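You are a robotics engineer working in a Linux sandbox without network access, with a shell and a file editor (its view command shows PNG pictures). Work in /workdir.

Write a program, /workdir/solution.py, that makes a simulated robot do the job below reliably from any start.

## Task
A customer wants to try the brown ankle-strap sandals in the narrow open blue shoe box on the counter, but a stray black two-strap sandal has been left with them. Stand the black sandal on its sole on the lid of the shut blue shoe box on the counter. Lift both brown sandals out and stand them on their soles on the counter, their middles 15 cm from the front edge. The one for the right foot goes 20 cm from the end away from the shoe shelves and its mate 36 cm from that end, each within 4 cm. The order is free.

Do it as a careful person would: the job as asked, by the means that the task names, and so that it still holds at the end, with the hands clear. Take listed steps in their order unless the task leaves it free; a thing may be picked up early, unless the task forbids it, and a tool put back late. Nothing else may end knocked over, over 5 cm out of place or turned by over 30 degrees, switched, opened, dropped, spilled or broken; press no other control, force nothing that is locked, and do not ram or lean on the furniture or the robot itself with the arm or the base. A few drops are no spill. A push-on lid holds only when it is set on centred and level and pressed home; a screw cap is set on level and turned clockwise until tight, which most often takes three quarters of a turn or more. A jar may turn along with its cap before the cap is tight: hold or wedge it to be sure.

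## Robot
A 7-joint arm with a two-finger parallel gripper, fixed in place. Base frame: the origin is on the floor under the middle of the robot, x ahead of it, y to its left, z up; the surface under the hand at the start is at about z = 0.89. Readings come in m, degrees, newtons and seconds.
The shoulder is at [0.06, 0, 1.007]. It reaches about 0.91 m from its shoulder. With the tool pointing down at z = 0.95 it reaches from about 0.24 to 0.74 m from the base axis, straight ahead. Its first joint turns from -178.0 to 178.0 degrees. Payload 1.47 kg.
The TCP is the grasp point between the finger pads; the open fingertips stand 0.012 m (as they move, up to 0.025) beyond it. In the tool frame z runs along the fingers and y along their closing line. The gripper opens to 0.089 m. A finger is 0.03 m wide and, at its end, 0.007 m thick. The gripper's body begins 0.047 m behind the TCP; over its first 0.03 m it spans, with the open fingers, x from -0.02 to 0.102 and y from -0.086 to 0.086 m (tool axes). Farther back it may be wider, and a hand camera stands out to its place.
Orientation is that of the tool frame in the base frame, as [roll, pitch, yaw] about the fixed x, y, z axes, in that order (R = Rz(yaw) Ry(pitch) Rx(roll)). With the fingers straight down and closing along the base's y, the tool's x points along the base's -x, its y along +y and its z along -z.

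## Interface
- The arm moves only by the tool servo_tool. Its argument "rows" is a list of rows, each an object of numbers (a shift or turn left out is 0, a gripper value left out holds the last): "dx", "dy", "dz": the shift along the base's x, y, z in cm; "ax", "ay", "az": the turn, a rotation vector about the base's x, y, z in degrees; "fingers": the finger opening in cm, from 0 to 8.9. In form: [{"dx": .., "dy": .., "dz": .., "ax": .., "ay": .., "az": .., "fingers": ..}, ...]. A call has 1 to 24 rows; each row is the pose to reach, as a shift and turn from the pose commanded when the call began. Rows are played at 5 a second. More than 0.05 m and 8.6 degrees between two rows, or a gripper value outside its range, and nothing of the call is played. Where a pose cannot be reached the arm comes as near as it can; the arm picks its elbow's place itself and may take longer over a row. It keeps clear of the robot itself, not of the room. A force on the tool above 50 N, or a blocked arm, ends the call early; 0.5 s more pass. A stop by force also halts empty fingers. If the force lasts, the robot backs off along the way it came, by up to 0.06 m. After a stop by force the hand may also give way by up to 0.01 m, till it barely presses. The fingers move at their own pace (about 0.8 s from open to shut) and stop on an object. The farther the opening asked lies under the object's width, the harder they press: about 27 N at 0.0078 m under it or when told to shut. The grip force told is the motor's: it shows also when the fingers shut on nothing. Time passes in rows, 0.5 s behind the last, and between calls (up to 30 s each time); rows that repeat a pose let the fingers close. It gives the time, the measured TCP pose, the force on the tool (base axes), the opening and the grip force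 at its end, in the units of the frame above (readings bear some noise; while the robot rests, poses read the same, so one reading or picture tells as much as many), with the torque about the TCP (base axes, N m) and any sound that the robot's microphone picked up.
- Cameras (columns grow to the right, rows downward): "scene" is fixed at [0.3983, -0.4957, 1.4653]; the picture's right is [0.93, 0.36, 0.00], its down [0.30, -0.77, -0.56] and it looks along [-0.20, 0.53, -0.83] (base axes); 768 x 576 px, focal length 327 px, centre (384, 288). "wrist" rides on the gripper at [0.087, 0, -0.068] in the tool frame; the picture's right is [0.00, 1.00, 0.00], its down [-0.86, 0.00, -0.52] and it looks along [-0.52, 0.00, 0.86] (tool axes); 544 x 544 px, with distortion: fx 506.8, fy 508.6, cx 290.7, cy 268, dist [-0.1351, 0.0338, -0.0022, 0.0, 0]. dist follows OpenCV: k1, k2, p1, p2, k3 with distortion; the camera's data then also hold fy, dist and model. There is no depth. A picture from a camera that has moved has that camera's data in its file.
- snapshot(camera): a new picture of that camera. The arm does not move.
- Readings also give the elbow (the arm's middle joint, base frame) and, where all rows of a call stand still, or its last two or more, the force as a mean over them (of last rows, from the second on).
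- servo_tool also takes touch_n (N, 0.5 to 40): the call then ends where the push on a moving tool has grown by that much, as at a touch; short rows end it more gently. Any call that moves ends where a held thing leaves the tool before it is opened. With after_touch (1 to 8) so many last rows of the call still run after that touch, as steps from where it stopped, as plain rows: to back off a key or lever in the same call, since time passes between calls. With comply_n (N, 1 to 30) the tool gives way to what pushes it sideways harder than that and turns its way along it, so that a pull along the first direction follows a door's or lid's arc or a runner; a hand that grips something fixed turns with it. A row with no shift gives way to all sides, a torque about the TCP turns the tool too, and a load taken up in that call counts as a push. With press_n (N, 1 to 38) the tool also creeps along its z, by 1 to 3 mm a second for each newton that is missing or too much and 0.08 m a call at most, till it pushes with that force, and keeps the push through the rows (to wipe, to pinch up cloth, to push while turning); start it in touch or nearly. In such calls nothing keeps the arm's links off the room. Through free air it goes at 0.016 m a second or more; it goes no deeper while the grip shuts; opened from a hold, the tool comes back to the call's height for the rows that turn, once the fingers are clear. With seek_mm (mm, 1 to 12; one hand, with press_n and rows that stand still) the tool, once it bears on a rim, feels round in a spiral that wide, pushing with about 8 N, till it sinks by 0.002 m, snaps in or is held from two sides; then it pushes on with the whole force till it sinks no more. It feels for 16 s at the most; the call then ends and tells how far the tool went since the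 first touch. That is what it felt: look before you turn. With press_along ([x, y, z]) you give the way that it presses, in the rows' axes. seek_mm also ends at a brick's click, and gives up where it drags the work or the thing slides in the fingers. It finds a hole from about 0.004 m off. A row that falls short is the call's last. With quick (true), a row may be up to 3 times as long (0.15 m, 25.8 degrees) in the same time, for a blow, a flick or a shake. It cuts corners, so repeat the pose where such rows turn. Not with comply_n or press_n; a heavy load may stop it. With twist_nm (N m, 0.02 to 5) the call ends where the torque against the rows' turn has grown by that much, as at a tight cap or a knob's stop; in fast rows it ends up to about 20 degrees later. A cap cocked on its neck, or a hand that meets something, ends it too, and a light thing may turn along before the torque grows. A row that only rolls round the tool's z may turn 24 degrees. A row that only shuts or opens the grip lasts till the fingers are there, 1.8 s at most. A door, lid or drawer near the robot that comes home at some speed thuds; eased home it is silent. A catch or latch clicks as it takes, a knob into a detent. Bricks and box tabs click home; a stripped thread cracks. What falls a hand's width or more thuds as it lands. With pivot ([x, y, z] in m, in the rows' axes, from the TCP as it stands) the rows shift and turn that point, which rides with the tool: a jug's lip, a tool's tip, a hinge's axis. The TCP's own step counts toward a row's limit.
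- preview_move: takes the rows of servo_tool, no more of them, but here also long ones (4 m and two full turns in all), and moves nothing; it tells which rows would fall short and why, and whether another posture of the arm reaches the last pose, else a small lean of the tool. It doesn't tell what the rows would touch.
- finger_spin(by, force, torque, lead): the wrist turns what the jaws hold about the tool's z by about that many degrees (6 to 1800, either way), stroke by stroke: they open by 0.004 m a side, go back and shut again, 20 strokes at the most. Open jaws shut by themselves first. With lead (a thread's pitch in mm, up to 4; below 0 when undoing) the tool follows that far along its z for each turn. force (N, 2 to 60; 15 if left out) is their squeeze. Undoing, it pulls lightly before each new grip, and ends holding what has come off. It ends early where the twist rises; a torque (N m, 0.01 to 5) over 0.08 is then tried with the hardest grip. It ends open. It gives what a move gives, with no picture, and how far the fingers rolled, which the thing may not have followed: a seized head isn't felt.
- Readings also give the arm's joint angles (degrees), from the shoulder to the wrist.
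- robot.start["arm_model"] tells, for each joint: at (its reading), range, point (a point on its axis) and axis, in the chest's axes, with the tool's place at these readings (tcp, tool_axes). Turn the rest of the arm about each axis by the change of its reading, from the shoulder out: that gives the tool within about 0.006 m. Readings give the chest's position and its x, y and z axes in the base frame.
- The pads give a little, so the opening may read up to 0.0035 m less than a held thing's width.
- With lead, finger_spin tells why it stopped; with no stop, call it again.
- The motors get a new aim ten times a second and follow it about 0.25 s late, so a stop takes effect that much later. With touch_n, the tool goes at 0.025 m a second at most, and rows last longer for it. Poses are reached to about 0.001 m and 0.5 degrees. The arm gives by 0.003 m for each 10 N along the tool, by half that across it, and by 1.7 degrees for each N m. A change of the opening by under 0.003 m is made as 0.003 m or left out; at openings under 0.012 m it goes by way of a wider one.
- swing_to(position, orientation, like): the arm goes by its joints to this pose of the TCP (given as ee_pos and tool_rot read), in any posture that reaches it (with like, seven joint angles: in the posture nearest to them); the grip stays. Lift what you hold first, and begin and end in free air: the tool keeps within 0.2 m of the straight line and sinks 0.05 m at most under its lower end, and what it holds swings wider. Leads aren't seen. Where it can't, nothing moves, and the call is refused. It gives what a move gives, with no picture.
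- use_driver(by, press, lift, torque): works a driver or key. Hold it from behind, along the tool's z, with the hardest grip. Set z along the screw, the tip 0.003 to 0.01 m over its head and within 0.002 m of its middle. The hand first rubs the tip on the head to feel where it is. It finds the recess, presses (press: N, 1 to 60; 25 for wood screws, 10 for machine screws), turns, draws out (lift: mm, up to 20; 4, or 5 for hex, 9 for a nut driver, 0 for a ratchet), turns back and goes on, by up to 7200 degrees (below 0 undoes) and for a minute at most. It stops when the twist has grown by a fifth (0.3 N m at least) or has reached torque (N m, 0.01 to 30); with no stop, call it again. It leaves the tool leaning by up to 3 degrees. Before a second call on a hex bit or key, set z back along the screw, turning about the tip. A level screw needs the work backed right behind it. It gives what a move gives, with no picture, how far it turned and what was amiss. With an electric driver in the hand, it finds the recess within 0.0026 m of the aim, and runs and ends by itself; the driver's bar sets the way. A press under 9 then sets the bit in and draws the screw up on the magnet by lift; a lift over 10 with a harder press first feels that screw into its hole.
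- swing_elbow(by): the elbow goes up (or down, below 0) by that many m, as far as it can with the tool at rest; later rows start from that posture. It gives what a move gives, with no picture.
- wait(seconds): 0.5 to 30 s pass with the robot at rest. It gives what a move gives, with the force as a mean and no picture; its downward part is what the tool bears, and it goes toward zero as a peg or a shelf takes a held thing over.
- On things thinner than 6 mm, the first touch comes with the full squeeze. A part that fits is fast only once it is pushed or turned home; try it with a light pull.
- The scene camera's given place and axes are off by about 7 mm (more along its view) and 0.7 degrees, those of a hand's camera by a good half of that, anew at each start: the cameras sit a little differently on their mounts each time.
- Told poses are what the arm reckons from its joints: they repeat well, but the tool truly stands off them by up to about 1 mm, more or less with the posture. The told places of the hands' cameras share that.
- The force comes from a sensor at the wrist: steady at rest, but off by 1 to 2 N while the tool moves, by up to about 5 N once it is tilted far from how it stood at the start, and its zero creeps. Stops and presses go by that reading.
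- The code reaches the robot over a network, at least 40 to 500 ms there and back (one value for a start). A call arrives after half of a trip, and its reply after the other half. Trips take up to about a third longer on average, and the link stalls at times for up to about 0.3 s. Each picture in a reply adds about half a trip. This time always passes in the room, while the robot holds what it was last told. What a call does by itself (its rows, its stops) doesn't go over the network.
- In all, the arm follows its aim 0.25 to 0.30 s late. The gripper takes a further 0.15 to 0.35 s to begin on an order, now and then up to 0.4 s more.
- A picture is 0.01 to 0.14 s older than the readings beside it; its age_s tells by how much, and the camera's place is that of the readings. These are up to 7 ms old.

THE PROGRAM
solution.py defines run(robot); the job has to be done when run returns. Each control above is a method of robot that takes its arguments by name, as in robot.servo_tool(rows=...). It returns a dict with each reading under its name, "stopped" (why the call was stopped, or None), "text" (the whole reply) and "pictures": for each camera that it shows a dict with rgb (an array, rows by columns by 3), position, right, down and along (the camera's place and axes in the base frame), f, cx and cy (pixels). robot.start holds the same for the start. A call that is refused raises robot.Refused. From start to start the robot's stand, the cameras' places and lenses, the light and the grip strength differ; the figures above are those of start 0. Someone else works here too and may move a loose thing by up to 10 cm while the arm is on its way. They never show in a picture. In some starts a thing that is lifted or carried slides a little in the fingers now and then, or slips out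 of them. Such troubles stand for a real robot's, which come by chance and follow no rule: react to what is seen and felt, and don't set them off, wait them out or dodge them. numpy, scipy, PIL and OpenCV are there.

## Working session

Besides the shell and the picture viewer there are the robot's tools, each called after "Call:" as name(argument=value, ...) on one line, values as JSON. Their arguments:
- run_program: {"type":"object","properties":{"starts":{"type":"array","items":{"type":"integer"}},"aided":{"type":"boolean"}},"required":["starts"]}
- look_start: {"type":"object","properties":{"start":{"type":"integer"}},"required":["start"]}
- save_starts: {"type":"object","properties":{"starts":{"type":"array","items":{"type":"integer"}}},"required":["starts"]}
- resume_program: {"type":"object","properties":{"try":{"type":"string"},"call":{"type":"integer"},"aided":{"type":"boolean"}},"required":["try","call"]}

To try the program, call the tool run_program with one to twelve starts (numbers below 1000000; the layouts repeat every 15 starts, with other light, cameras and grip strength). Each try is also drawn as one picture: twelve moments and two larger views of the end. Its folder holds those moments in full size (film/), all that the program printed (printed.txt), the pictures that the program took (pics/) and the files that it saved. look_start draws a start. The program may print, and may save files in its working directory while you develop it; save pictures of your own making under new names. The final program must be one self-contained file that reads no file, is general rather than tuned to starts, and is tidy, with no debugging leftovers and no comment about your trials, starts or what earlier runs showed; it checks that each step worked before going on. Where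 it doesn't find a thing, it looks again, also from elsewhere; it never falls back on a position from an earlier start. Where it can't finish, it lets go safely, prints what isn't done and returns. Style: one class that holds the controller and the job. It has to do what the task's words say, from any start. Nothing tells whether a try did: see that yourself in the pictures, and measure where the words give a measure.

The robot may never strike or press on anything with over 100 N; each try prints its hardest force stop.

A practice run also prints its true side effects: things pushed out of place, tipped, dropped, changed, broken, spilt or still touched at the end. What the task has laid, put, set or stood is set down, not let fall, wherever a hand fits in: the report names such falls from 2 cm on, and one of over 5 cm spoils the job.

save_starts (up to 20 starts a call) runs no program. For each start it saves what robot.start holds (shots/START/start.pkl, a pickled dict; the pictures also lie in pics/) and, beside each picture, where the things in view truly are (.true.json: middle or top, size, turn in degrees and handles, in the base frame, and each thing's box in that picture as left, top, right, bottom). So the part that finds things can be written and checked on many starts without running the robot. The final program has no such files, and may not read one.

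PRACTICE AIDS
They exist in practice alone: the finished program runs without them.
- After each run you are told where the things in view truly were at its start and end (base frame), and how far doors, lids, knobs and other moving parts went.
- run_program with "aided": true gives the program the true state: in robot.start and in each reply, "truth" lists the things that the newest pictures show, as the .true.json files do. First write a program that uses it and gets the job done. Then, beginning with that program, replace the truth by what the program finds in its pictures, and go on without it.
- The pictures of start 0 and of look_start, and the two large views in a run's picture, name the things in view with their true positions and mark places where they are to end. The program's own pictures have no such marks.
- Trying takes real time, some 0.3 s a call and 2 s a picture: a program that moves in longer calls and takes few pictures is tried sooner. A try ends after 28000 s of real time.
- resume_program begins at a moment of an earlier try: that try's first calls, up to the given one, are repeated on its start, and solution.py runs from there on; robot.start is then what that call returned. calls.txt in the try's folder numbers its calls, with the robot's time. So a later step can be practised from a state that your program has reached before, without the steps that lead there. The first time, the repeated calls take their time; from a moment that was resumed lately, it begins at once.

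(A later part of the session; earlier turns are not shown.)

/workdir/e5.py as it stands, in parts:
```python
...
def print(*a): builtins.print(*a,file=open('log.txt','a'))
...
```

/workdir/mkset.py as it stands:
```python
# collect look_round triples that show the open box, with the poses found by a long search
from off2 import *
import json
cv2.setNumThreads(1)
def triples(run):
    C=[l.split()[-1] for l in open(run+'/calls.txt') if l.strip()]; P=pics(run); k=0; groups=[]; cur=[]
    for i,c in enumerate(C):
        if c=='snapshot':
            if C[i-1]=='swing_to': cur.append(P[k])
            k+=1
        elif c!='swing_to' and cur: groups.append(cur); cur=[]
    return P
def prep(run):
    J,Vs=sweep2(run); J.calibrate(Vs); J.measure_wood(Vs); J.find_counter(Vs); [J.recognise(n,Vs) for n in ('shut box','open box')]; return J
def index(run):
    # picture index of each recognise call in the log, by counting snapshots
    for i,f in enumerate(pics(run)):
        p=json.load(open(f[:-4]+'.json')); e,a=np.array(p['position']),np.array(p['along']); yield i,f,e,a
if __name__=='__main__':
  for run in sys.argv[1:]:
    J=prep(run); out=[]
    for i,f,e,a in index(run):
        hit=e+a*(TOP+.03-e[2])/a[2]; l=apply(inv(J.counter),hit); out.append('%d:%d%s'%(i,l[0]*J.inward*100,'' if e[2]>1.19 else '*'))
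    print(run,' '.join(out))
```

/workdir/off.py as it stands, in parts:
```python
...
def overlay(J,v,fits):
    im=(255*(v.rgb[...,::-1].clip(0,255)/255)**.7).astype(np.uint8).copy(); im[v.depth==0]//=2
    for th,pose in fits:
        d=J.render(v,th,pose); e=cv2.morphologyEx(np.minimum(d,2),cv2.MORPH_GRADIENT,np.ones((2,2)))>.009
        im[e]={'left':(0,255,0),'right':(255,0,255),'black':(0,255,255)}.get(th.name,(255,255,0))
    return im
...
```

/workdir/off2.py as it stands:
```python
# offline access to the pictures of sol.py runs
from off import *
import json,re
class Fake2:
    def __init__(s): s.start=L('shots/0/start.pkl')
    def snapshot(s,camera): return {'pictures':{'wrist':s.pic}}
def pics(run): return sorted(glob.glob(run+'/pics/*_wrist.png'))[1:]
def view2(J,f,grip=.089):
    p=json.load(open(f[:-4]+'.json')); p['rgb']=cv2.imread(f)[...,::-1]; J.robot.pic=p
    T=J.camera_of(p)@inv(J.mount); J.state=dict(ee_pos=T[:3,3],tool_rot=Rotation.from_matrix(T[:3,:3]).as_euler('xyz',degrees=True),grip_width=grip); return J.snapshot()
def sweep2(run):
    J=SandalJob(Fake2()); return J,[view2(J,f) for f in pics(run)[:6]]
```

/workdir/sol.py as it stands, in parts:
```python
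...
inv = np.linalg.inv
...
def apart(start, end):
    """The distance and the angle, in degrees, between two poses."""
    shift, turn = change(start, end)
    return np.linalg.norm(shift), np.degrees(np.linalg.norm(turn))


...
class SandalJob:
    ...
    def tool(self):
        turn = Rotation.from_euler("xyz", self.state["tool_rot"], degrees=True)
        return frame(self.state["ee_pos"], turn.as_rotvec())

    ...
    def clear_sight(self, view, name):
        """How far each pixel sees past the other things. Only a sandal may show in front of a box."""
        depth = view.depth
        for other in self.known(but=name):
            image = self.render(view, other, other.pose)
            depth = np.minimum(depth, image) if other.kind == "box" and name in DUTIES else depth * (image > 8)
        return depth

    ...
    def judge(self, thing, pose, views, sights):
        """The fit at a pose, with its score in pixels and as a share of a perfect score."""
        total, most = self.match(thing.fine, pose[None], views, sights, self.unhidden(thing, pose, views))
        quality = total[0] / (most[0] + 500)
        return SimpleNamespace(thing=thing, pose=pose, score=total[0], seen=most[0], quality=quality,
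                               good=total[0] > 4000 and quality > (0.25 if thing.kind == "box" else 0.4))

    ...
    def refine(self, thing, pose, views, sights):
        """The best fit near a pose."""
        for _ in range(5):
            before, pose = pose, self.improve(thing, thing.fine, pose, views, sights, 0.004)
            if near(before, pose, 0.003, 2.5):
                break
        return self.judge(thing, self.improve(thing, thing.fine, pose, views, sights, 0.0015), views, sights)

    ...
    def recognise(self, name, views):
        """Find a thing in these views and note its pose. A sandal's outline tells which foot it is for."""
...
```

Call:
run_program(starts=[34,35,36,37,38,39,40,41,42,43,44,45])

```text
start 34: the program ran to its end; ended at 194 s after 116 calls; force stops 0; side effects: none; picture: runs/020_start34/film.png
truly, at the start (base frame, m): black two-strap sandal middle [0.51, -0.283, 1.016], turned -135.0 degrees; 168 by 300 mm shoe box lid middle [0.679, -0.113, 0.974], turned -135.0 degrees; walnut ankle-strap sandal middle [0.48, -0.313, 0.931], turned 135.0 degrees; stock counter top [0.933, -0.141, 0.89], turned -135.0 degrees; walnut ankle-strap sandal middle [0.539, -0.254, 0.931], turned 135.0 degrees; old sale sticker middle [0.578, -0.06, 0.988], turned -125.0 degrees; harbour sandal box middle [0.509, -0.283, 0.94], turned -135.0 degrees
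truly, at the end (base frame, m): black two-strap sandal middle [0.682, -0.115, 1.014], turned 136.0 degrees; 168 by 300 mm shoe box lid middle [0.679, -0.113, 0.974], turned -135.0 degrees; walnut ankle-strap sandal middle [0.31, -0.415, 0.916], turned 136.0 degrees; stock counter top [0.933, -0.141, 0.89], turned -135.0 degrees; walnut ankle-strap sandal middle [0.19, -0.547, 0.916], turned 136.0 degrees; crepe suede brush middle [0.456, -0.534, 0.905], turned -51.0 degrees; new hold card middle [0.4, -0.626, 0.89], turned -131.0 degrees; foam applicator middle [0.52, -0.47, 0.903]; harbour sandal box middle [0.511, -0.283, 0.94], turned -135.0 degrees; dust cloth middle [0.255, -0.742, 0.893], its own corners [[0.246, -0.657, 0.891], [0.242, -0.661, 0.893], [0.244, -0.663, 0.894], [0.25, -0.662, 0.896]], 27% lying open; VOID stamp middle [0.587, -0.587, 0.929], turned -130.0 degrees
truly, parts that move: top care unit drawer slides from 0 (shut) to 465 (open) mm: 0 at the start, 0 to 0 on the way, 0 at the end; printer power switch turns from -12 (shut) to 12 (open) degrees: 12 at the start, 12 to 12 on the way, 12 at the end; print key slides from 0 (shut) to 3 (open) mm: -0 at the start, -0 to -0 on the way, -0 at the end; markdown dial turns from -45 (shut) to 45 (open) degrees: -45 at the start, -45 to -45 on the way, -45 at the end; clear key slides from 0 (shut) to 3 (open) mm: -0 at the start, -0 to -0 on the way, -0 at the end; scanner trigger slides from 0 (shut) to 5 (open) mm: -0 at the start, -0 to -0 on the way, -0 at the end
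Done: the black sandal on the lid of the shut box
Done: the right brown sandal on the counter
Done: the left brown sandal on the counter

start 35: the program ran to its end; ended at 184 s after 113 calls; force stops 0; side effects: none; picture: runs/020_start35/film.png
truly, at the start (base frame, m): black two-strap sandal middle [0.58, -0.283, 1.016], turned -135.0 degrees; 168 by 300 mm shoe box lid middle [0.75, -0.113, 0.974], turned -135.0 degrees; walnut ankle-strap sandal middle [0.551, -0.313, 0.931], turned 135.0 degrees; walnut ankle-strap sandal middle [0.61, -0.254, 0.931], turned 135.0 degrees
truly, at the end (base frame, m): black two-strap sandal middle [0.753, -0.116, 1.014], turned 136.0 degrees; 168 by 300 mm shoe box lid middle [0.75, -0.113, 0.974], turned -135.0 degrees; walnut ankle-strap sandal middle [0.38, -0.423, 0.916], turned 135.0 degrees; walnut ankle-strap sandal middle [0.258, -0.546, 0.916], turned 135.0 degrees; crepe suede brush middle [0.527, -0.534, 0.905], turned -51.0 degrees; new hold card middle [0.47, -0.626, 0.89], turned -131.0 degrees; foam applicator middle [0.59, -0.47, 0.903]; harbour sandal box middle [0.578, -0.284, 0.94], turned -135.0 degrees; dust cloth middle [0.325, -0.742, 0.893], its own corners [[0.317, -0.657, 0.891], [0.313, -0.661, 0.893], [0.315, -0.663, 0.894], [0.321, -0.662, 0.896]], 27% lying open; VOID stamp middle [0.658, -0.587, 0.929], turned -130.0 degrees; parcel scale tare button middle [0.432, -0.821, 0.954], slid to -0.0 (shut 0.0, open 0.002)
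truly, parts that move: print key slides from 0 (shut) to 3 (open) mm: -0 at the start, -0 to -0 on the way, -0 at the end; scanner trigger slides from 0 (shut) to 5 (open) mm: -0 at the start, -0 to -0 on the way, -0 at the end; printer power switch turns from -12 (shut) to 12 (open) degrees: 12 at the start, 12 to 12 on the way, 12 at the end; parcel scale tare button slides from 0 (shut) to 2 (open) mm: -0 at the start, -0 to -0 on the way, -0 at the end
Done: the black sandal on the lid of the shut box
Done: the right brown sandal on the counter
Done: the left brown sandal on the counter

start 36: the program ran to its end; ended at 240 s after 147 calls; force stops 0; side effects: none; picture: runs/020_start36/film.png
truly, at the start (base frame, m): black two-strap sandal middle [0.474, -0.248, 1.016], turned -135.0 degrees; 168 by 300 mm shoe box lid middle [0.643, -0.078, 0.974], turned -135.0 degrees; walnut ankle-strap sandal middle [0.445, -0.277, 0.931], turned 135.0 degrees; stock counter top [0.898, -0.106, 0.89], turned -135.0 degrees; walnut ankle-strap sandal middle [0.504, -0.219, 0.931], turned 135.0 degrees; harbour sandal box middle [0.474, -0.247, 0.94], turned -135.0 degrees; crepe suede brush middle [0.421, -0.499, 0.905], turned -51.0 degrees; foam applicator middle [0.484, -0.435, 0.903]; new hold card middle [0.364, -0.59, 0.89], turned -131.0 degrees
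truly, at the end (base frame, m): black two-strap sandal middle [0.646, -0.08, 1.014], turned 136.0 degrees; 168 by 300 mm shoe box lid middle [0.643, -0.078, 0.974], turned -135.0 degrees; walnut ankle-strap sandal middle [0.27, -0.379, 0.916], turned 136.0 degrees; stock counter top [0.898, -0.106, 0.89], turned -135.0 degrees; walnut ankle-strap sandal middle [0.155, -0.509, 0.916], turned 136.0 degrees; crepe suede brush middle [0.421, -0.499, 0.905], turned -51.0 degrees; new hold card middle [0.364, -0.59, 0.89], turned -131.0 degrees; foam applicator middle [0.484, -0.435, 0.903]; harbour sandal box middle [0.473, -0.247, 0.94], turned -135.0 degrees; dust cloth middle [0.219, -0.707, 0.893], its own corners [[0.211, -0.622, 0.891], [0.206, -0.625, 0.893], [0.209, -0.627, 0.894], [0.215, -0.626, 0.896]], 27% lying open; VOID stamp middle [0.552, -0.552, 0.929], turned -130.0 degrees; parcel scale tare button middle [0.326, -0.786, 0.954], slid to -0.0 (shut 0.0, open 0.002)
truly, parts that move: top care unit drawer slides from 0 (shut) to 465 (open) mm: 0 at the start, 0 to 0 on the way, 0 at the end; printer power switch turns from -12 (shut) to 12 (open) degrees: 12 at the start, 12 to 12 on the way, 12 at the end; print key slides from 0 (shut) to 3 (open) mm: -0 at the start, -0 to -0 on the way, -0 at the end; clear key slides from 0 (shut) to 3 (open) mm: -0 at the start, -0 to -0 on the way, -0 at the end; markdown dial turns from -45 (shut) to 45 (open) degrees: -45 at the start, -45 to -45 on the way, -45 at the end; parcel scale tare button slides from 0 (shut) to 2 (open) mm: -0 at the start, -0 to -0 on the way, -0 at the end
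Done: the black sandal on the lid of the shut box
Done: the right brown sandal on the counter
Done: the left brown sandal on the counter

start 37: the program ran to its end; ended at 195 s after 113 calls; force stops 0; side effects: none; picture: runs/020_start37/film.png
truly, at the start (base frame, m): black two-strap sandal middle [0.51, -0.283, 1.016], turned -135.0 degrees; 168 by 300 mm shoe box lid middle [0.679, -0.113, 0.974], turned -135.0 degrees; walnut ankle-strap sandal middle [0.48, -0.313, 0.931], turned 135.0 degrees; stock counter top [0.933, -0.141, 0.89], turned -135.0 degrees; walnut ankle-strap sandal middle [0.539, -0.254, 0.931], turned 135.0 degrees; old sale sticker middle [0.578, -0.06, 0.988], turned -125.0 degrees; harbour sandal box middle [0.509, -0.283, 0.94], turned -135.0 degrees; fern sandal box middle [0.679, -0.113, 0.938], turned -135.0 degrees
truly, at the end (base frame, m): black two-strap sandal middle [0.683, -0.111, 1.014], turned 136.0 degrees; 168 by 300 mm shoe box lid middle [0.679, -0.113, 0.974], turned -135.0 degrees; walnut ankle-strap sandal middle [0.313, -0.422, 0.916], turned 134.0 degrees; stock counter top [0.933, -0.141, 0.89], turned -135.0 degrees; walnut ankle-strap sandal middle [0.193, -0.545, 0.916], turned 134.0 degrees; crepe suede brush middle [0.458, -0.534, 0.905], turned -52.0 degrees; new hold card middle [0.4, -0.626, 0.89], turned -131.0 degrees; foam applicator middle [0.52, -0.47, 0.903]; harbour sandal box middle [0.51, -0.283, 0.94], turned -135.0 degrees; dust cloth middle [0.255, -0.742, 0.893], its own corners [[0.247, -0.657, 0.891], [0.242, -0.66, 0.893], [0.244, -0.663, 0.894], [0.25, -0.662, 0.896]], 27% lying open
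truly, parts that move: top care unit drawer slides from 0 (shut) to 465 (open) mm: 0 at the start, 0 to 0 on the way, 0 at the end; printer power switch turns from -12 (shut) to 12 (open) degrees: 12 at the start, 12 to 12 on the way, 12 at the end; print key slides from 0 (shut) to 3 (open) mm: -0 at the start, -0 to -0 on the way, -0 at the end
Done: the black sandal on the lid of the shut box
Done: the right brown sandal on the counter
Done: the left brown sandal on the counter

start 38: the program ran to its end; ended at 225 s after 113 calls; force stops 0; side effects: none; picture: runs/020_start38/film.png
truly, at the start (base frame, m): black two-strap sandal middle [0.58, -0.283, 1.016], turned -135.0 degrees; 168 by 300 mm shoe box lid middle [0.75, -0.113, 0.974], turned -135.0 degrees; walnut ankle-strap sandal middle [0.551, -0.313, 0.931], turned 135.0 degrees; stock counter top [1.004, -0.141, 0.89], turned -135.0 degrees; walnut ankle-strap sandal middle [0.61, -0.254, 0.931], turned 135.0 degrees; old sale sticker middle [0.649, -0.06, 0.988], turned -125.0 degrees; harbour sandal box middle [0.58, -0.283, 0.94], turned -135.0 degrees
truly, at the end (base frame, m): black two-strap sandal middle [0.753, -0.119, 1.014], turned 138.0 degrees; 168 by 300 mm shoe box lid middle [0.75, -0.113, 0.974], turned -135.0 degrees; walnut ankle-strap sandal middle [0.379, -0.426, 0.916], turned 132.0 degrees; stock counter top [1.004, -0.141, 0.89], turned -135.0 degrees; walnut ankle-strap sandal middle [0.256, -0.553, 0.916], turned 135.0 degrees; crepe suede brush middle [0.527, -0.534, 0.905], turned -51.0 degrees; new hold card middle [0.47, -0.626, 0.89], turned -131.0 degrees; foam applicator middle [0.591, -0.47, 0.903]; harbour sandal box middle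 [0.581, -0.284, 0.94], turned -135.0 degrees; dust cloth middle [0.325, -0.742, 0.893], its own corners [[0.317, -0.657, 0.891], [0.313, -0.66, 0.893], [0.315, -0.663, 0.894], [0.321, -0.662, 0.896]], 27% lying open; VOID stamp middle [0.658, -0.587, 0.929], turned -130.0 degrees
truly, parts that move: top care unit drawer slides from 0 (shut) to 465 (open) mm: 0 at the start, 0 to 0 on the way, 0 at the end; printer power switch turns from -12 (shut) to 12 (open) degrees: 12 at the start, 12 to 12 on the way, 12 at the end; print key slides from 0 (shut) to 3 (open) mm: -0 at the start, -0 to -0 on the way, -0 at the end; markdown dial turns from -45 (shut) to 45 (open) degrees: -45 at the start, -45 to -45 on the way, -45 at the end; clear key slides from 0 (shut) to 3 (open) mm: -0 at the start, -0 to -0 on the way, -0 at the end; scanner trigger slides from 0 (shut) to 5 (open) mm: -0 at the start, -0 to -0 on the way, -0 at the end
Done: the black sandal on the lid of the shut box
Done: the right brown sandal on the counter
Done: the left brown sandal on the counter

start 39: the program ran to its end; ended at 247 s after 114 calls; force stops 0; side effects: none; picture: runs/020_start39/film.png
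truly, at the start (base frame, m): black two-strap sandal middle [0.474, -0.247, 1.016], turned -135.0 degrees; 168 by 300 mm shoe box lid middle [0.643, -0.078, 0.974], turned -135.0 degrees; walnut ankle-strap sandal middle [0.445, -0.277, 0.931], turned 135.0 degrees; stock counter top [0.898, -0.106, 0.89], turned -135.0 degrees; walnut ankle-strap sandal middle [0.504, -0.219, 0.931], turned 135.0 degrees; harbour sandal box middle [0.474, -0.247, 0.94], turned -135.0 degrees; crepe suede brush middle [0.421, -0.498, 0.905], turned -51.0 degrees; foam applicator middle [0.484, -0.435, 0.903]
truly, at the end (base frame, m): black two-strap sandal middle [0.644, -0.078, 1.014], turned 136.0 degrees; 168 by 300 mm shoe box lid middle [0.644, -0.078, 0.974], turned -135.0 degrees; walnut ankle-strap sandal middle [0.273, -0.387, 0.916], turned 135.0 degrees; stock counter top [0.898, -0.106, 0.89], turned -135.0 degrees; walnut ankle-strap sandal middle [0.156, -0.512, 0.916], turned 136.0 degrees; crepe suede brush middle [0.421, -0.498, 0.905], turned -51.0 degrees; new hold card middle [0.364, -0.59, 0.89], turned -131.0 degrees; foam applicator middle [0.484, -0.435, 0.903]; harbour sandal box middle [0.475, -0.247, 0.94], turned -135.0 degrees; dust cloth middle [0.219, -0.707, 0.893], its own corners [[0.211, -0.622, 0.891], [0.207, -0.625, 0.893], [0.209, -0.627, 0.894], [0.215, -0.626, 0.896]], 27% lying open; VOID stamp middle [0.552, -0.551, 0.929], turned -130.0 degrees; parcel scale tare button middle [0.326, -0.786, 0.954], slid to -0.0 (shut 0.0, open 0.002)
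truly, parts that move: printer power switch turns from -12 (shut) to 12 (open) degrees: 12 at the start, 12 to 12 on the way, 12 at the end; print key slides from 0 (shut) to 3 (open) mm: -0 at the start, -0 to -0 on the way, -0 at the end; markdown dial turns from -45 (shut) to 45 (open) degrees: -45 at the start, -45 to -45 on the way, -45 at the end; clear key slides from 0 (shut) to 3 (open) mm: -0 at the start, -0 to -0 on the way, -0 at the end; parcel scale tare button slides from 0 (shut) to 2 (open) mm: -0 at the start, -0 to -0 on the way, -0 at the end
Done: the black sandal on the lid of the shut box
Done: the right brown sandal on the counter
Done: the left brown sandal on the counter

start 40: the program ran to its end; ended at 207 s after 113 calls; force stops 0; side effects: none; picture: runs/020_start40/film.png
truly, at the start (base frame, m): black two-strap sandal middle [0.51, -0.283, 1.016], turned -135.0 degrees; 168 by 300 mm shoe box lid middle [0.679, -0.113, 0.974], turned -135.0 degrees; walnut ankle-strap sandal middle [0.48, -0.313, 0.931], turned 135.0 degrees; stock counter top [0.933, -0.141, 0.89], turned -135.0 degrees; walnut ankle-strap sandal middle [0.539, -0.254, 0.931], turned 135.0 degrees; old sale sticker middle [0.578, -0.06, 0.988], turned -125.0 degrees; harbour sandal box middle [0.509, -0.283, 0.94], turned -135.0 degrees
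truly, at the end (base frame, m): black two-strap sandal middle [0.684, -0.114, 1.014], turned 135.0 degrees; 168 by 300 mm shoe box lid middle [0.679, -0.113, 0.974], turned -135.0 degrees; walnut ankle-strap sandal middle [0.306, -0.425, 0.916], turned 134.0 degrees; stock counter top [0.933, -0.141, 0.89], turned -135.0 degrees; walnut ankle-strap sandal middle [0.186, -0.548, 0.916], turned 133.0 degrees; crepe suede brush middle [0.456, -0.534, 0.905], turned -51.0 degrees; new hold card middle [0.4, -0.626, 0.89], turned -131.0 degrees; foam applicator middle [0.52, -0.47, 0.903]; harbour sandal box middle [0.51, -0.285, 0.94], turned -135.0 degrees; dust cloth middle [0.255, -0.742, 0.893], its own corners [[0.247, -0.657, 0.891], [0.242, -0.66, 0.893], [0.244, -0.663, 0.894], [0.25, -0.662, 0.896]], 27% lying open
truly, parts that move: top care unit drawer slides from 0 (shut) to 465 (open) mm: 0 at the start, 0 to 0 on the way, 0 at the end; scanner trigger slides from 0 (shut) to 5 (open) mm: -0 at the start, -0 to -0 on the way, -0 at the end; printer power switch turns from -12 (shut) to 12 (open) degrees: 12 at the start, 12 to 12 on the way, 12 at the end; print key slides from 0 (shut) to 3 (open) mm: -0 at the start, -0 to -0 on the way, -0 at the end
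Done: the black sandal on the lid of the shut box
Done: the right brown sandal on the counter
Done: the left brown sandal on the counter

start 41: the program ran to its end; ended at 185 s after 113 calls; force stops 0; side effects: none; picture: runs/020_start41/film.png
truly, at the start (base frame, m): black two-strap sandal middle [0.58, -0.283, 1.016], turned -135.0 degrees; 168 by 300 mm shoe box lid middle [0.75, -0.113, 0.974], turned -135.0 degrees; walnut ankle-strap sandal middle [0.551, -0.313, 0.931], turned 135.0 degrees; stock counter top [1.004, -0.141, 0.89], turned -135.0 degrees; walnut ankle-strap sandal middle [0.61, -0.254, 0.931], turned 135.0 degrees; old sale sticker middle [0.649, -0.06, 0.988], turned -125.0 degrees
truly, at the end (base frame, m): black two-strap sandal middle [0.752, -0.111, 1.014], turned 136.0 degrees; 168 by 300 mm shoe box lid middle [0.75, -0.113, 0.974], turned -135.0 degrees; walnut ankle-strap sandal middle [0.375, -0.415, 0.916], turned 134.0 degrees; stock counter top [1.004, -0.141, 0.89], turned -135.0 degrees; walnut ankle-strap sandal middle [0.263, -0.538, 0.916], turned 137.0 degrees; crepe suede brush middle [0.527, -0.534, 0.905], turned -51.0 degrees; new hold card middle [0.47, -0.626, 0.89], turned -131.0 degrees; foam applicator middle [0.59, -0.47, 0.903]; harbour sandal box middle [0.58, -0.282, 0.94], turned -135.0 degrees; dust cloth middle [0.325, -0.742, 0.893], its own corners [[0.317, -0.657, 0.891], [0.313, -0.661, 0.893], [0.315, -0.663, 0.894], [0.321, -0.662, 0.896]], 27% lying open; VOID stamp middle [0.658, -0.587, 0.929], turned -130.0 degrees
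truly, parts that move: top care unit drawer slides from 0 (shut) to 465 (open) mm: 0 at the start, 0 to 0 on the way, 0 at the end; printer power switch turns from -12 (shut) to 12 (open) degrees: 12 at the start, 12 to 12 on the way, 12 at the end; print key slides from 0 (shut) to 3 (open) mm: -0 at the start, -0 to -0 on the way, -0 at the end; markdown dial turns from -45 (shut) to 45 (open) degrees: -45 at the start, -45 to -45 on the way, -45 at the end; clear key slides from 0 (shut) to 3 (open) mm: -0 at the start, -0 to -0 on the way, -0 at the end; scanner trigger slides from 0 (shut) to 5 (open) mm: -0 at the start, -0 to -0 on the way, -0 at the end
Done: the black sandal on the lid of the shut box
Done: the right brown sandal on the counter
Done: the left brown sandal on the counter

start 42: the program ran to its end; ended at 194 s after 113 calls; force stops 0; side effects: none; picture: runs/020_start42/film.png
truly, at the start (base frame, m): black two-strap sandal middle [0.51, -0.283, 1.016], turned -135.0 degrees; 168 by 300 mm shoe box lid middle [0.679, -0.113, 0.974], turned -135.0 degrees; walnut ankle-strap sandal middle [0.48, -0.313, 0.931], turned 135.0 degrees; stock counter top [0.933, -0.141, 0.89], turned -135.0 degrees; walnut ankle-strap sandal middle [0.539, -0.254, 0.931], turned 135.0 degrees; old sale sticker middle [0.578, -0.06, 0.988], turned -125.0 degrees; harbour sandal box middle [0.509, -0.283, 0.94], turned -135.0 degrees; fern sandal box middle [0.679, -0.113, 0.938], turned -135.0 degrees
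truly, at the end (base frame, m): black two-strap sandal middle [0.682, -0.115, 1.014], turned 136.0 degrees; 168 by 300 mm shoe box lid middle [0.679, -0.113, 0.974], turned -135.0 degrees; walnut ankle-strap sandal middle [0.308, -0.424, 0.916], turned 133.0 degrees; stock counter top [0.933, -0.141, 0.89], turned -135.0 degrees; walnut ankle-strap sandal middle [0.185, -0.548, 0.916], turned 136.0 degrees; crepe suede brush middle [0.456, -0.534, 0.905], turned -51.0 degrees; new hold card middle [0.4, -0.626, 0.89], turned -131.0 degrees; foam applicator middle [0.52, -0.47, 0.903]; harbour sandal box middle [0.509, -0.285, 0.94], turned -135.0 degrees; dust cloth middle [0.255, -0.742, 0.893], its own corners [[0.247, -0.657, 0.891], [0.242, -0.66, 0.893], [0.244, -0.663, 0.894], [0.25, -0.662, 0.896]], 27% lying open; VOID stamp middle [0.587, -0.587, 0.929], turned -130.0 degrees
truly, parts that move: printer power switch turns from -12 (shut) to 12 (open) degrees: 12 at the start, 12 to 12 on the way, 12 at the end; print key slides from 0 (shut) to 3 (open) mm: -0 at the start, -0 to -0 on the way, -0 at the end; clear key slides from 0 (shut) to 3 (open) mm: -0 at the start, -0 to -0 on the way, -0 at the end; markdown dial turns from -45 (shut) to 45 (open) degrees: -45 at the start, -45 to -45 on the way, -45 at the end; scanner trigger slides from 0 (shut) to 5 (open) mm: -0 at the start, -0 to -0 on the way, -0 at the end
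Done: the black sandal on the lid of the shut box
Done: the right brown sandal on the counter
Done: the left brown sandal on the counter

start 43: the program ran to its end; ended at 224 s after 113 calls; force stops 0; side effects: none; picture: runs/020_start43/film.png
truly, at the start (base frame, m): black two-strap sandal middle [0.58, -0.283, 1.016], turned -135.0 degrees; 168 by 300 mm shoe box lid middle [0.75, -0.113, 0.974], turned -135.0 degrees; walnut ankle-strap sandal middle [0.551, -0.313, 0.931], turned 135.0 degrees; stock counter top [1.004, -0.141, 0.89], turned -135.0 degrees; walnut ankle-strap sandal middle [0.61, -0.254, 0.931], turned 135.0 degrees; dust cloth middle [0.325, -0.742, 0.893], its own corners [[0.317, -0.657, 0.891], [0.313, -0.66, 0.893], [0.315, -0.663, 0.894], [0.321, -0.662, 0.896]], 27% lying open
truly, at the end (base frame, m): black two-strap sandal middle [0.755, -0.115, 1.014], turned 139.0 degrees; 168 by 300 mm shoe box lid middle [0.75, -0.113, 0.974], turned -135.0 degrees; walnut ankle-strap sandal middle [0.383, -0.423, 0.916], turned 133.0 degrees; stock counter top [1.004, -0.141, 0.89], turned -135.0 degrees; walnut ankle-strap sandal middle [0.262, -0.543, 0.916], turned 134.0 degrees; crepe suede brush middle [0.527, -0.534, 0.905], turned -51.0 degrees; new hold card middle [0.47, -0.626, 0.89], turned -131.0 degrees; foam applicator middle [0.591, -0.47, 0.903]; harbour sandal box middle [0.578, -0.287, 0.94], turned -136.0 degrees; dust cloth middle [0.325, -0.742, 0.893], its own corners [[0.317, -0.657, 0.891], [0.313, -0.66, 0.893], [0.315, -0.663, 0.894], [0.321, -0.662, 0.896]], 27% lying open
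truly, parts that move: top care unit drawer slides from 0 (shut) to 465 (open) mm: 0 at the start, 0 to 0 on the way, 0 at the end; printer power switch turns from -12 (shut) to 12 (open) degrees: 12 at the start, 12 to 12 on the way, 12 at the end; print key slides from 0 (shut) to 3 (open) mm: -0 at the start, -0 to -0 on the way, -0 at the end; scanner trigger slides from 0 (shut) to 5 (open) mm: -0 at the start, -0 to -0 on the way, -0 at the end
Done: the black sandal on the lid of the shut box
Done: the right brown sandal on the counter
Done: the left brown sandal on the counter

start 44: the program ran to its end; ended at 234 s after 113 calls; force stops 0; side effects: none; picture: runs/020_start44/film.png
truly, at the start (base frame, m): black two-strap sandal middle [0.58, -0.283, 1.016], turned -135.0 degrees; 168 by 300 mm shoe box lid middle [0.75, -0.113, 0.974], turned -135.0 degrees; walnut ankle-strap sandal middle [0.551, -0.313, 0.931], turned 135.0 degrees; stock counter top [1.004, -0.141, 0.89], turned -135.0 degrees; walnut ankle-strap sandal middle [0.61, -0.254, 0.931], turned 135.0 degrees; harbour sandal box middle [0.58, -0.283, 0.94], turned -135.0 degrees; old sale sticker middle [0.649, -0.06, 0.988], turned -125.0 degrees
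truly, at the end (base frame, m): black two-strap sandal middle [0.754, -0.113, 1.014], turned 136.0 degrees; 168 by 300 mm shoe box lid middle [0.75, -0.113, 0.974], turned -135.0 degrees; walnut ankle-strap sandal middle [0.381, -0.423, 0.916], turned 134.0 degrees; stock counter top [1.004, -0.141, 0.89], turned -135.0 degrees; walnut ankle-strap sandal middle [0.261, -0.545, 0.916], turned 135.0 degrees; crepe suede brush middle [0.527, -0.534, 0.905], turned -51.0 degrees; new hold card middle [0.47, -0.626, 0.89], turned -131.0 degrees; foam applicator middle [0.591, -0.47, 0.903]; harbour sandal box middle [0.581, -0.285, 0.94], turned -135.0 degrees; dust cloth middle [0.325, -0.742, 0.893], its own corners [[0.317, -0.657, 0.891], [0.313, -0.66, 0.893], [0.315, -0.663, 0.894], [0.321, -0.662, 0.896]], 27% lying open
truly, parts that move: print key slides from 0 (shut) to 3 (open) mm: -0 at the start, -0 to -0 on the way, -0 at the end; printer power switch turns from -12 (shut) to 12 (open) degrees: 12 at the start, 12 to 12 on the way, 12 at the end
Done: the black sandal on the lid of the shut box
Done: the right brown sandal on the counter
Done: the left brown sandal on the counter

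start 45: the program ran to its end; ended at 185 s after 113 calls; force stops 0; side effects: none; picture: runs/020_start45/film.png
truly, at the start (base frame, m): black two-strap sandal middle [0.474, -0.247, 1.016], turned -135.0 degrees; 168 by 300 mm shoe box lid middle [0.643, -0.078, 0.974], turned -135.0 degrees; walnut ankle-strap sandal middle [0.445, -0.277, 0.931], turned 135.0 degrees; stock counter top [0.898, -0.106, 0.89], turned -135.0 degrees; walnut ankle-strap sandal middle [0.504, -0.219, 0.931], turned 135.0 degrees; old sale sticker middle [0.543, -0.025, 0.988], turned -125.0 degrees; harbour sandal box middle [0.474, -0.247, 0.94], turned -135.0 degrees; fern sandal box middle [0.643, -0.078, 0.938], turned -135.0 degrees
truly, at the end (base frame, m): black two-strap sandal middle [0.648, -0.078, 1.014], turned -46.0 degrees; 168 by 300 mm shoe box lid middle [0.644, -0.078, 0.974], turned -135.0 degrees; walnut ankle-strap sandal middle [0.277, -0.39, 0.916], turned 135.0 degrees; stock counter top [0.898, -0.106, 0.89], turned -135.0 degrees; walnut ankle-strap sandal middle [0.156, -0.513, 0.916], turned 135.0 degrees; crepe suede brush middle [0.422, -0.499, 0.905], turned -52.0 degrees; new hold card middle [0.364, -0.59, 0.89], turned -131.0 degrees; foam applicator middle [0.484, -0.435, 0.903]; harbour sandal box middle [0.478, -0.249, 0.94], turned -135.0 degrees; dust cloth middle [0.219, -0.707, 0.893], its own corners [[0.211, -0.622, 0.891], [0.207, -0.625, 0.893], [0.209, -0.627, 0.894], [0.215, -0.626, 0.896]], 27% lying open; VOID stamp middle [0.552, -0.551, 0.929], turned -130.0 degrees
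truly, parts that move: printer power switch turns from -12 (shut) to 12 (open) degrees: 12 at the start, 12 to 12 on the way, 12 at the end; print key slides from 0 (shut) to 3 (open) mm: -0 at the start, -0 to -0 on the way, -0 at the end; clear key slides from 0 (shut) to 3 (open) mm: -0 at the start, -0 to -0 on the way, -0 at the end; markdown dial turns from -45 (shut) to 45 (open) degrees: -45 at the start, -45 to -45 on the way, -45 at the end
Done: the black sandal on the lid of the shut box
Done: the right brown sandal on the counter
Done: the left brown sandal on the counter
```

View /workdir/runs/020_start36/film.png

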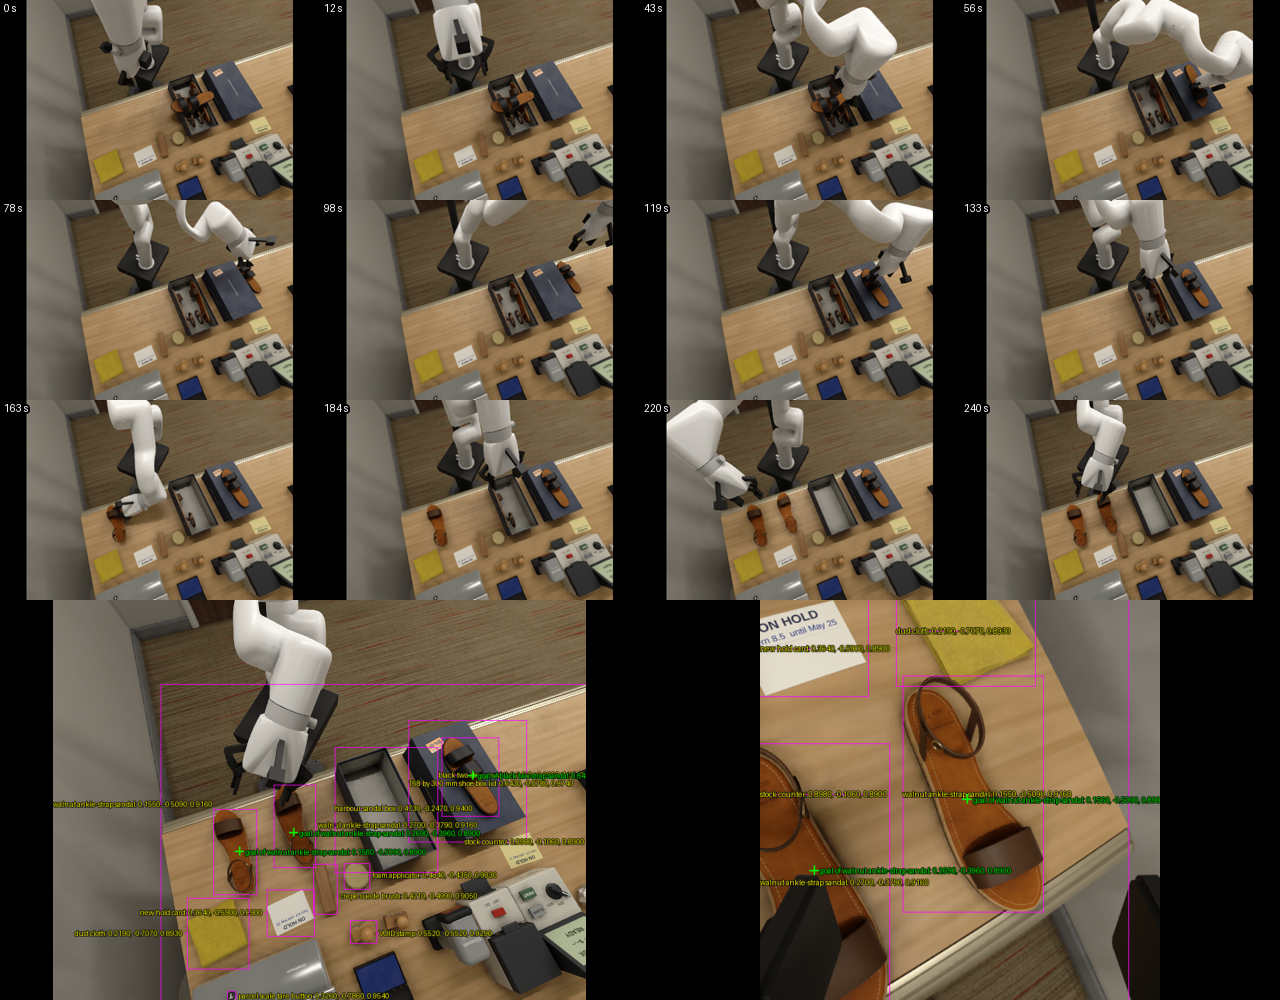

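```bash
cd /workdir; head -5 runs/020_start36/calls.txt; for s in 35 34 36 39; do echo == $s; awk '{c=$NF; sub("servo_tool","S",c); sub("swing_to","w",c); sub("snapshot",".",c); printf "%s", c} END{print ""}' runs/020_start$s/calls.txt; done; ls runs/020_start36 runs/020_start36/film; ls runs/020_start36/pics/*.png | xargs -n1 basename | tr '\n' ' '
```

```text
1 3.8 s swing_to
2 3.9 s snapshot
3 6.2 s swing_to
4 6.3 s snapshot
5 7.8 s swing_to
== 35
w.w.w.w.w.w.w.w.w.w.w.w.wS.S.SS.S.S.SSSw.w.w.w.w.w.wS.S.SS.S.S.SSSSw.w.w.w.w.w.wS.S.SS.S.S.SSSSw.w.w.w.w.w.w.w.w.
== 34
w.w.w.w.w.w.w.w.w.w.w.w.wS.S.SS.S.S.SSSw.w.w.w.w.w.wS.S.SS.S.S.SSSSw.w.w.w.w.w.wS.S.SS.S..S.S.SSSSw.w.w.w.w.w.w.w.w.
== 36
w.w.w.w.w.w.w.w.w.w.w.w.wS.S.SS.S.S.S.SS.S.SSSw.w.w.w.w.w.wS.S.SS.S.S.SSSw.w.w.w.w.w.wS.S.SS.S.S.SSSSw.w.w.w.w.w.wS.S.SS.S.S.SSSSw.w.w.w.w.w.w.w.w.
== 39
w.w.w.w.w.w.w.w.w.w.w.w.wS.S.SS.S.S.SSSw.w.w.w.w.w.wS.S.SS.S.S.SSSSw.w.w.w.w.w.wS.S.SS.S.S.SSSSw.w.w.w.w.w.w.w.w.
runs/020_start36:
calls.txt
film
film.png
pics
printed.txt
solution.py

runs/020_start36/film:
00_0s.png
01_12s.png
02_43s.png
03_56s.png
04_78s.png
05_98s.png
06_119s.png
07_133s.png
08_163s.png
09_184s.png
10_220s.png
11_240s.png
000_scene.png 000_wrist.png 002_wrist.png 005_wrist.png 007_wrist.png 009_wrist.png 012_wrist.png 014_wrist.png 017_wrist.png 019_wrist.png 021_wrist.png 024_wrist.png 026_wrist.png 028_wrist.png 032_wrist.png 035_wrist.png 038_wrist.png 041_wrist.png 043_wrist.png 045_wrist.png 049_wrist.png 051_wrist.png 058_wrist.png 060_wrist.png 062_wrist.png 065_wrist.png 067_wrist.png 069_wrist.png 073_wrist.png 076_wrist.png 079_wrist.png 082_wrist.png 084_wrist.png 090_wrist.png 092_wrist.png 095_wrist.png 097_wrist.png 100_wrist.png 102_wrist.png 106_wrist.png 108_wrist.png 112_wrist.png 114_wrist.png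 117_wrist.png 124_wrist.png 126_wrist.png 128_wrist.png 130_wrist.png 133_wrist.png 135_wrist.png 139_wrist.png 141_wrist.png 144_wrist.png 147_wrist.png 149_wrist.png 156_wrist.png 158_wrist.png 160_wrist.png 162_wrist.png 164_wrist.png 166_wrist.png 169_wrist.png 171_wrist.png 173_wrist.png 
```

```bash
cd /workdir; export OMP_NUM_THREADS=1 OPENBLAS_NUM_THREADS=1; sed -n 26,50p runs/020_start36/calls.txt | tr '\n' ';'; cat > t.py <<'E'
from mkset import *
run='runs/020_start36'
J=prep(run); P=pics(run)
J.recognise('shut box',[view2(J,P[i]) for i in (9,10,11)])
th=J.things['black']; J.recognise('black',[view2(J,P[i]) for i in (6,7,8)])
ims=[]; prev=None
for i in range(12,20):
    v=view2(J,P[i],.089 if i<14 else .061)
    if i==13: hold=inv(th.pose)@v.tool
    pose=th.pose if i<14 else v.tool@inv(hold)
    if i>=14:
        J.held=th; th.pose=pose; o=J.judge(th,pose,[v],[v.depth]); n=J.refine(th,pose,[v],[v.depth])
        if n.good and n.quality>o.quality+.05: th.pose=n.pose; hold=inv(n.pose)@v.tool
        lid=J.things['shut box']; sight=cv2.erode(J.clear_sight(v,lid.name),np.ones((15,15))); f=J.judge(lid,lid.pose,[v],[sight])
        print(i,P[i][-13:-10],v.tool[:3,3],v.tool[:3,2],'q %.2f %.2f'%(o.quality,n.quality),np.array(apart(o.pose,n.pose))*(1e3,1),'lid q%.2f seen %.0f'%(f.quality,f.seen), 'up',th.pose[:3,2])
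    ims.append(overlay(J,v,[(th,th.pose),(J.things['shut box'],J.things['shut box'].pose)]))
cv2.imwrite('v/a.jpg',cv2.resize(np.vstack([np.hstack(ims[:4]),np.hstack(ims[4:])]),None,fx=.7,fy=.7))
E
python3 t.py
```

```text
26 43.4 s servo_tool;27 43.5 s snapshot;28 48.3 s servo_tool;29 48.4 s snapshot;30 50.7 s servo_tool;31 51.7 s servo_tool;32 51.8 s snapshot;33 56.2 s servo_tool;34 56.3 s snapshot;35 58.4 s servo_tool;36 58.5 s snapshot;37 59.9 s servo_tool;38 60.0 s snapshot;39 67.2 s servo_tool;40 68.7 s servo_tool;41 68.8 s snapshot;42 71.0 s servo_tool;43 71.1 s snapshot;44 72.5 s servo_tool;45 74.0 s servo_tool;46 75.8 s servo_tool;47 78.4 s swing_to;48 78.5 s snapshot;49 80.5 s swing_to;50 80.6 s snapshot;14 038 [ 0.472  -0.2502  1.0329] [ 0.0069 -0.0093 -0.9999] q 0.53 0.68 [1.6721 8.7882] lid q0.00 seen 0 up [0.1001 0.1225 0.9874]
15 041 [ 0.648  -0.0792  1.0312] [-0.0961  0.1129 -0.989 ] q 0.62 0.64 [0.3883 3.6604] lid q0.98 seen 71554 up [-0.0166 -0.0053  0.9998]
16 043 [ 0.6479 -0.079   1.0124] [-0.0937  0.1108 -0.9894] q 0.35 0.70 [ 2.6806 14.7604] lid q0.96 seen 87052 up [-0.1928  0.1824  0.9642]
17 045 [ 0.6474 -0.0793  1.0306] [-0.0957  0.1105 -0.9893] q 0.68 0.68 [1.5109 2.1535] lid q0.97 seen 90043 up [-0.1933  0.1801  0.9645]
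18 049 [0.7453 0.1061 0.9446] [ 0.1197 -0.4603 -0.8796] q 0.52 0.62 [4.2137 1.0758] lid q0.00 seen 0 up [0.1783 0.1735 0.9686]
19 051 [0.7449 0.1059 0.9246] [ 0.1236 -0.4577 -0.8805] q 0.27 0.66 [12.4291  6.6679] lid q0.00 seen 0 up [0.2647 0.0986 0.9593]
```

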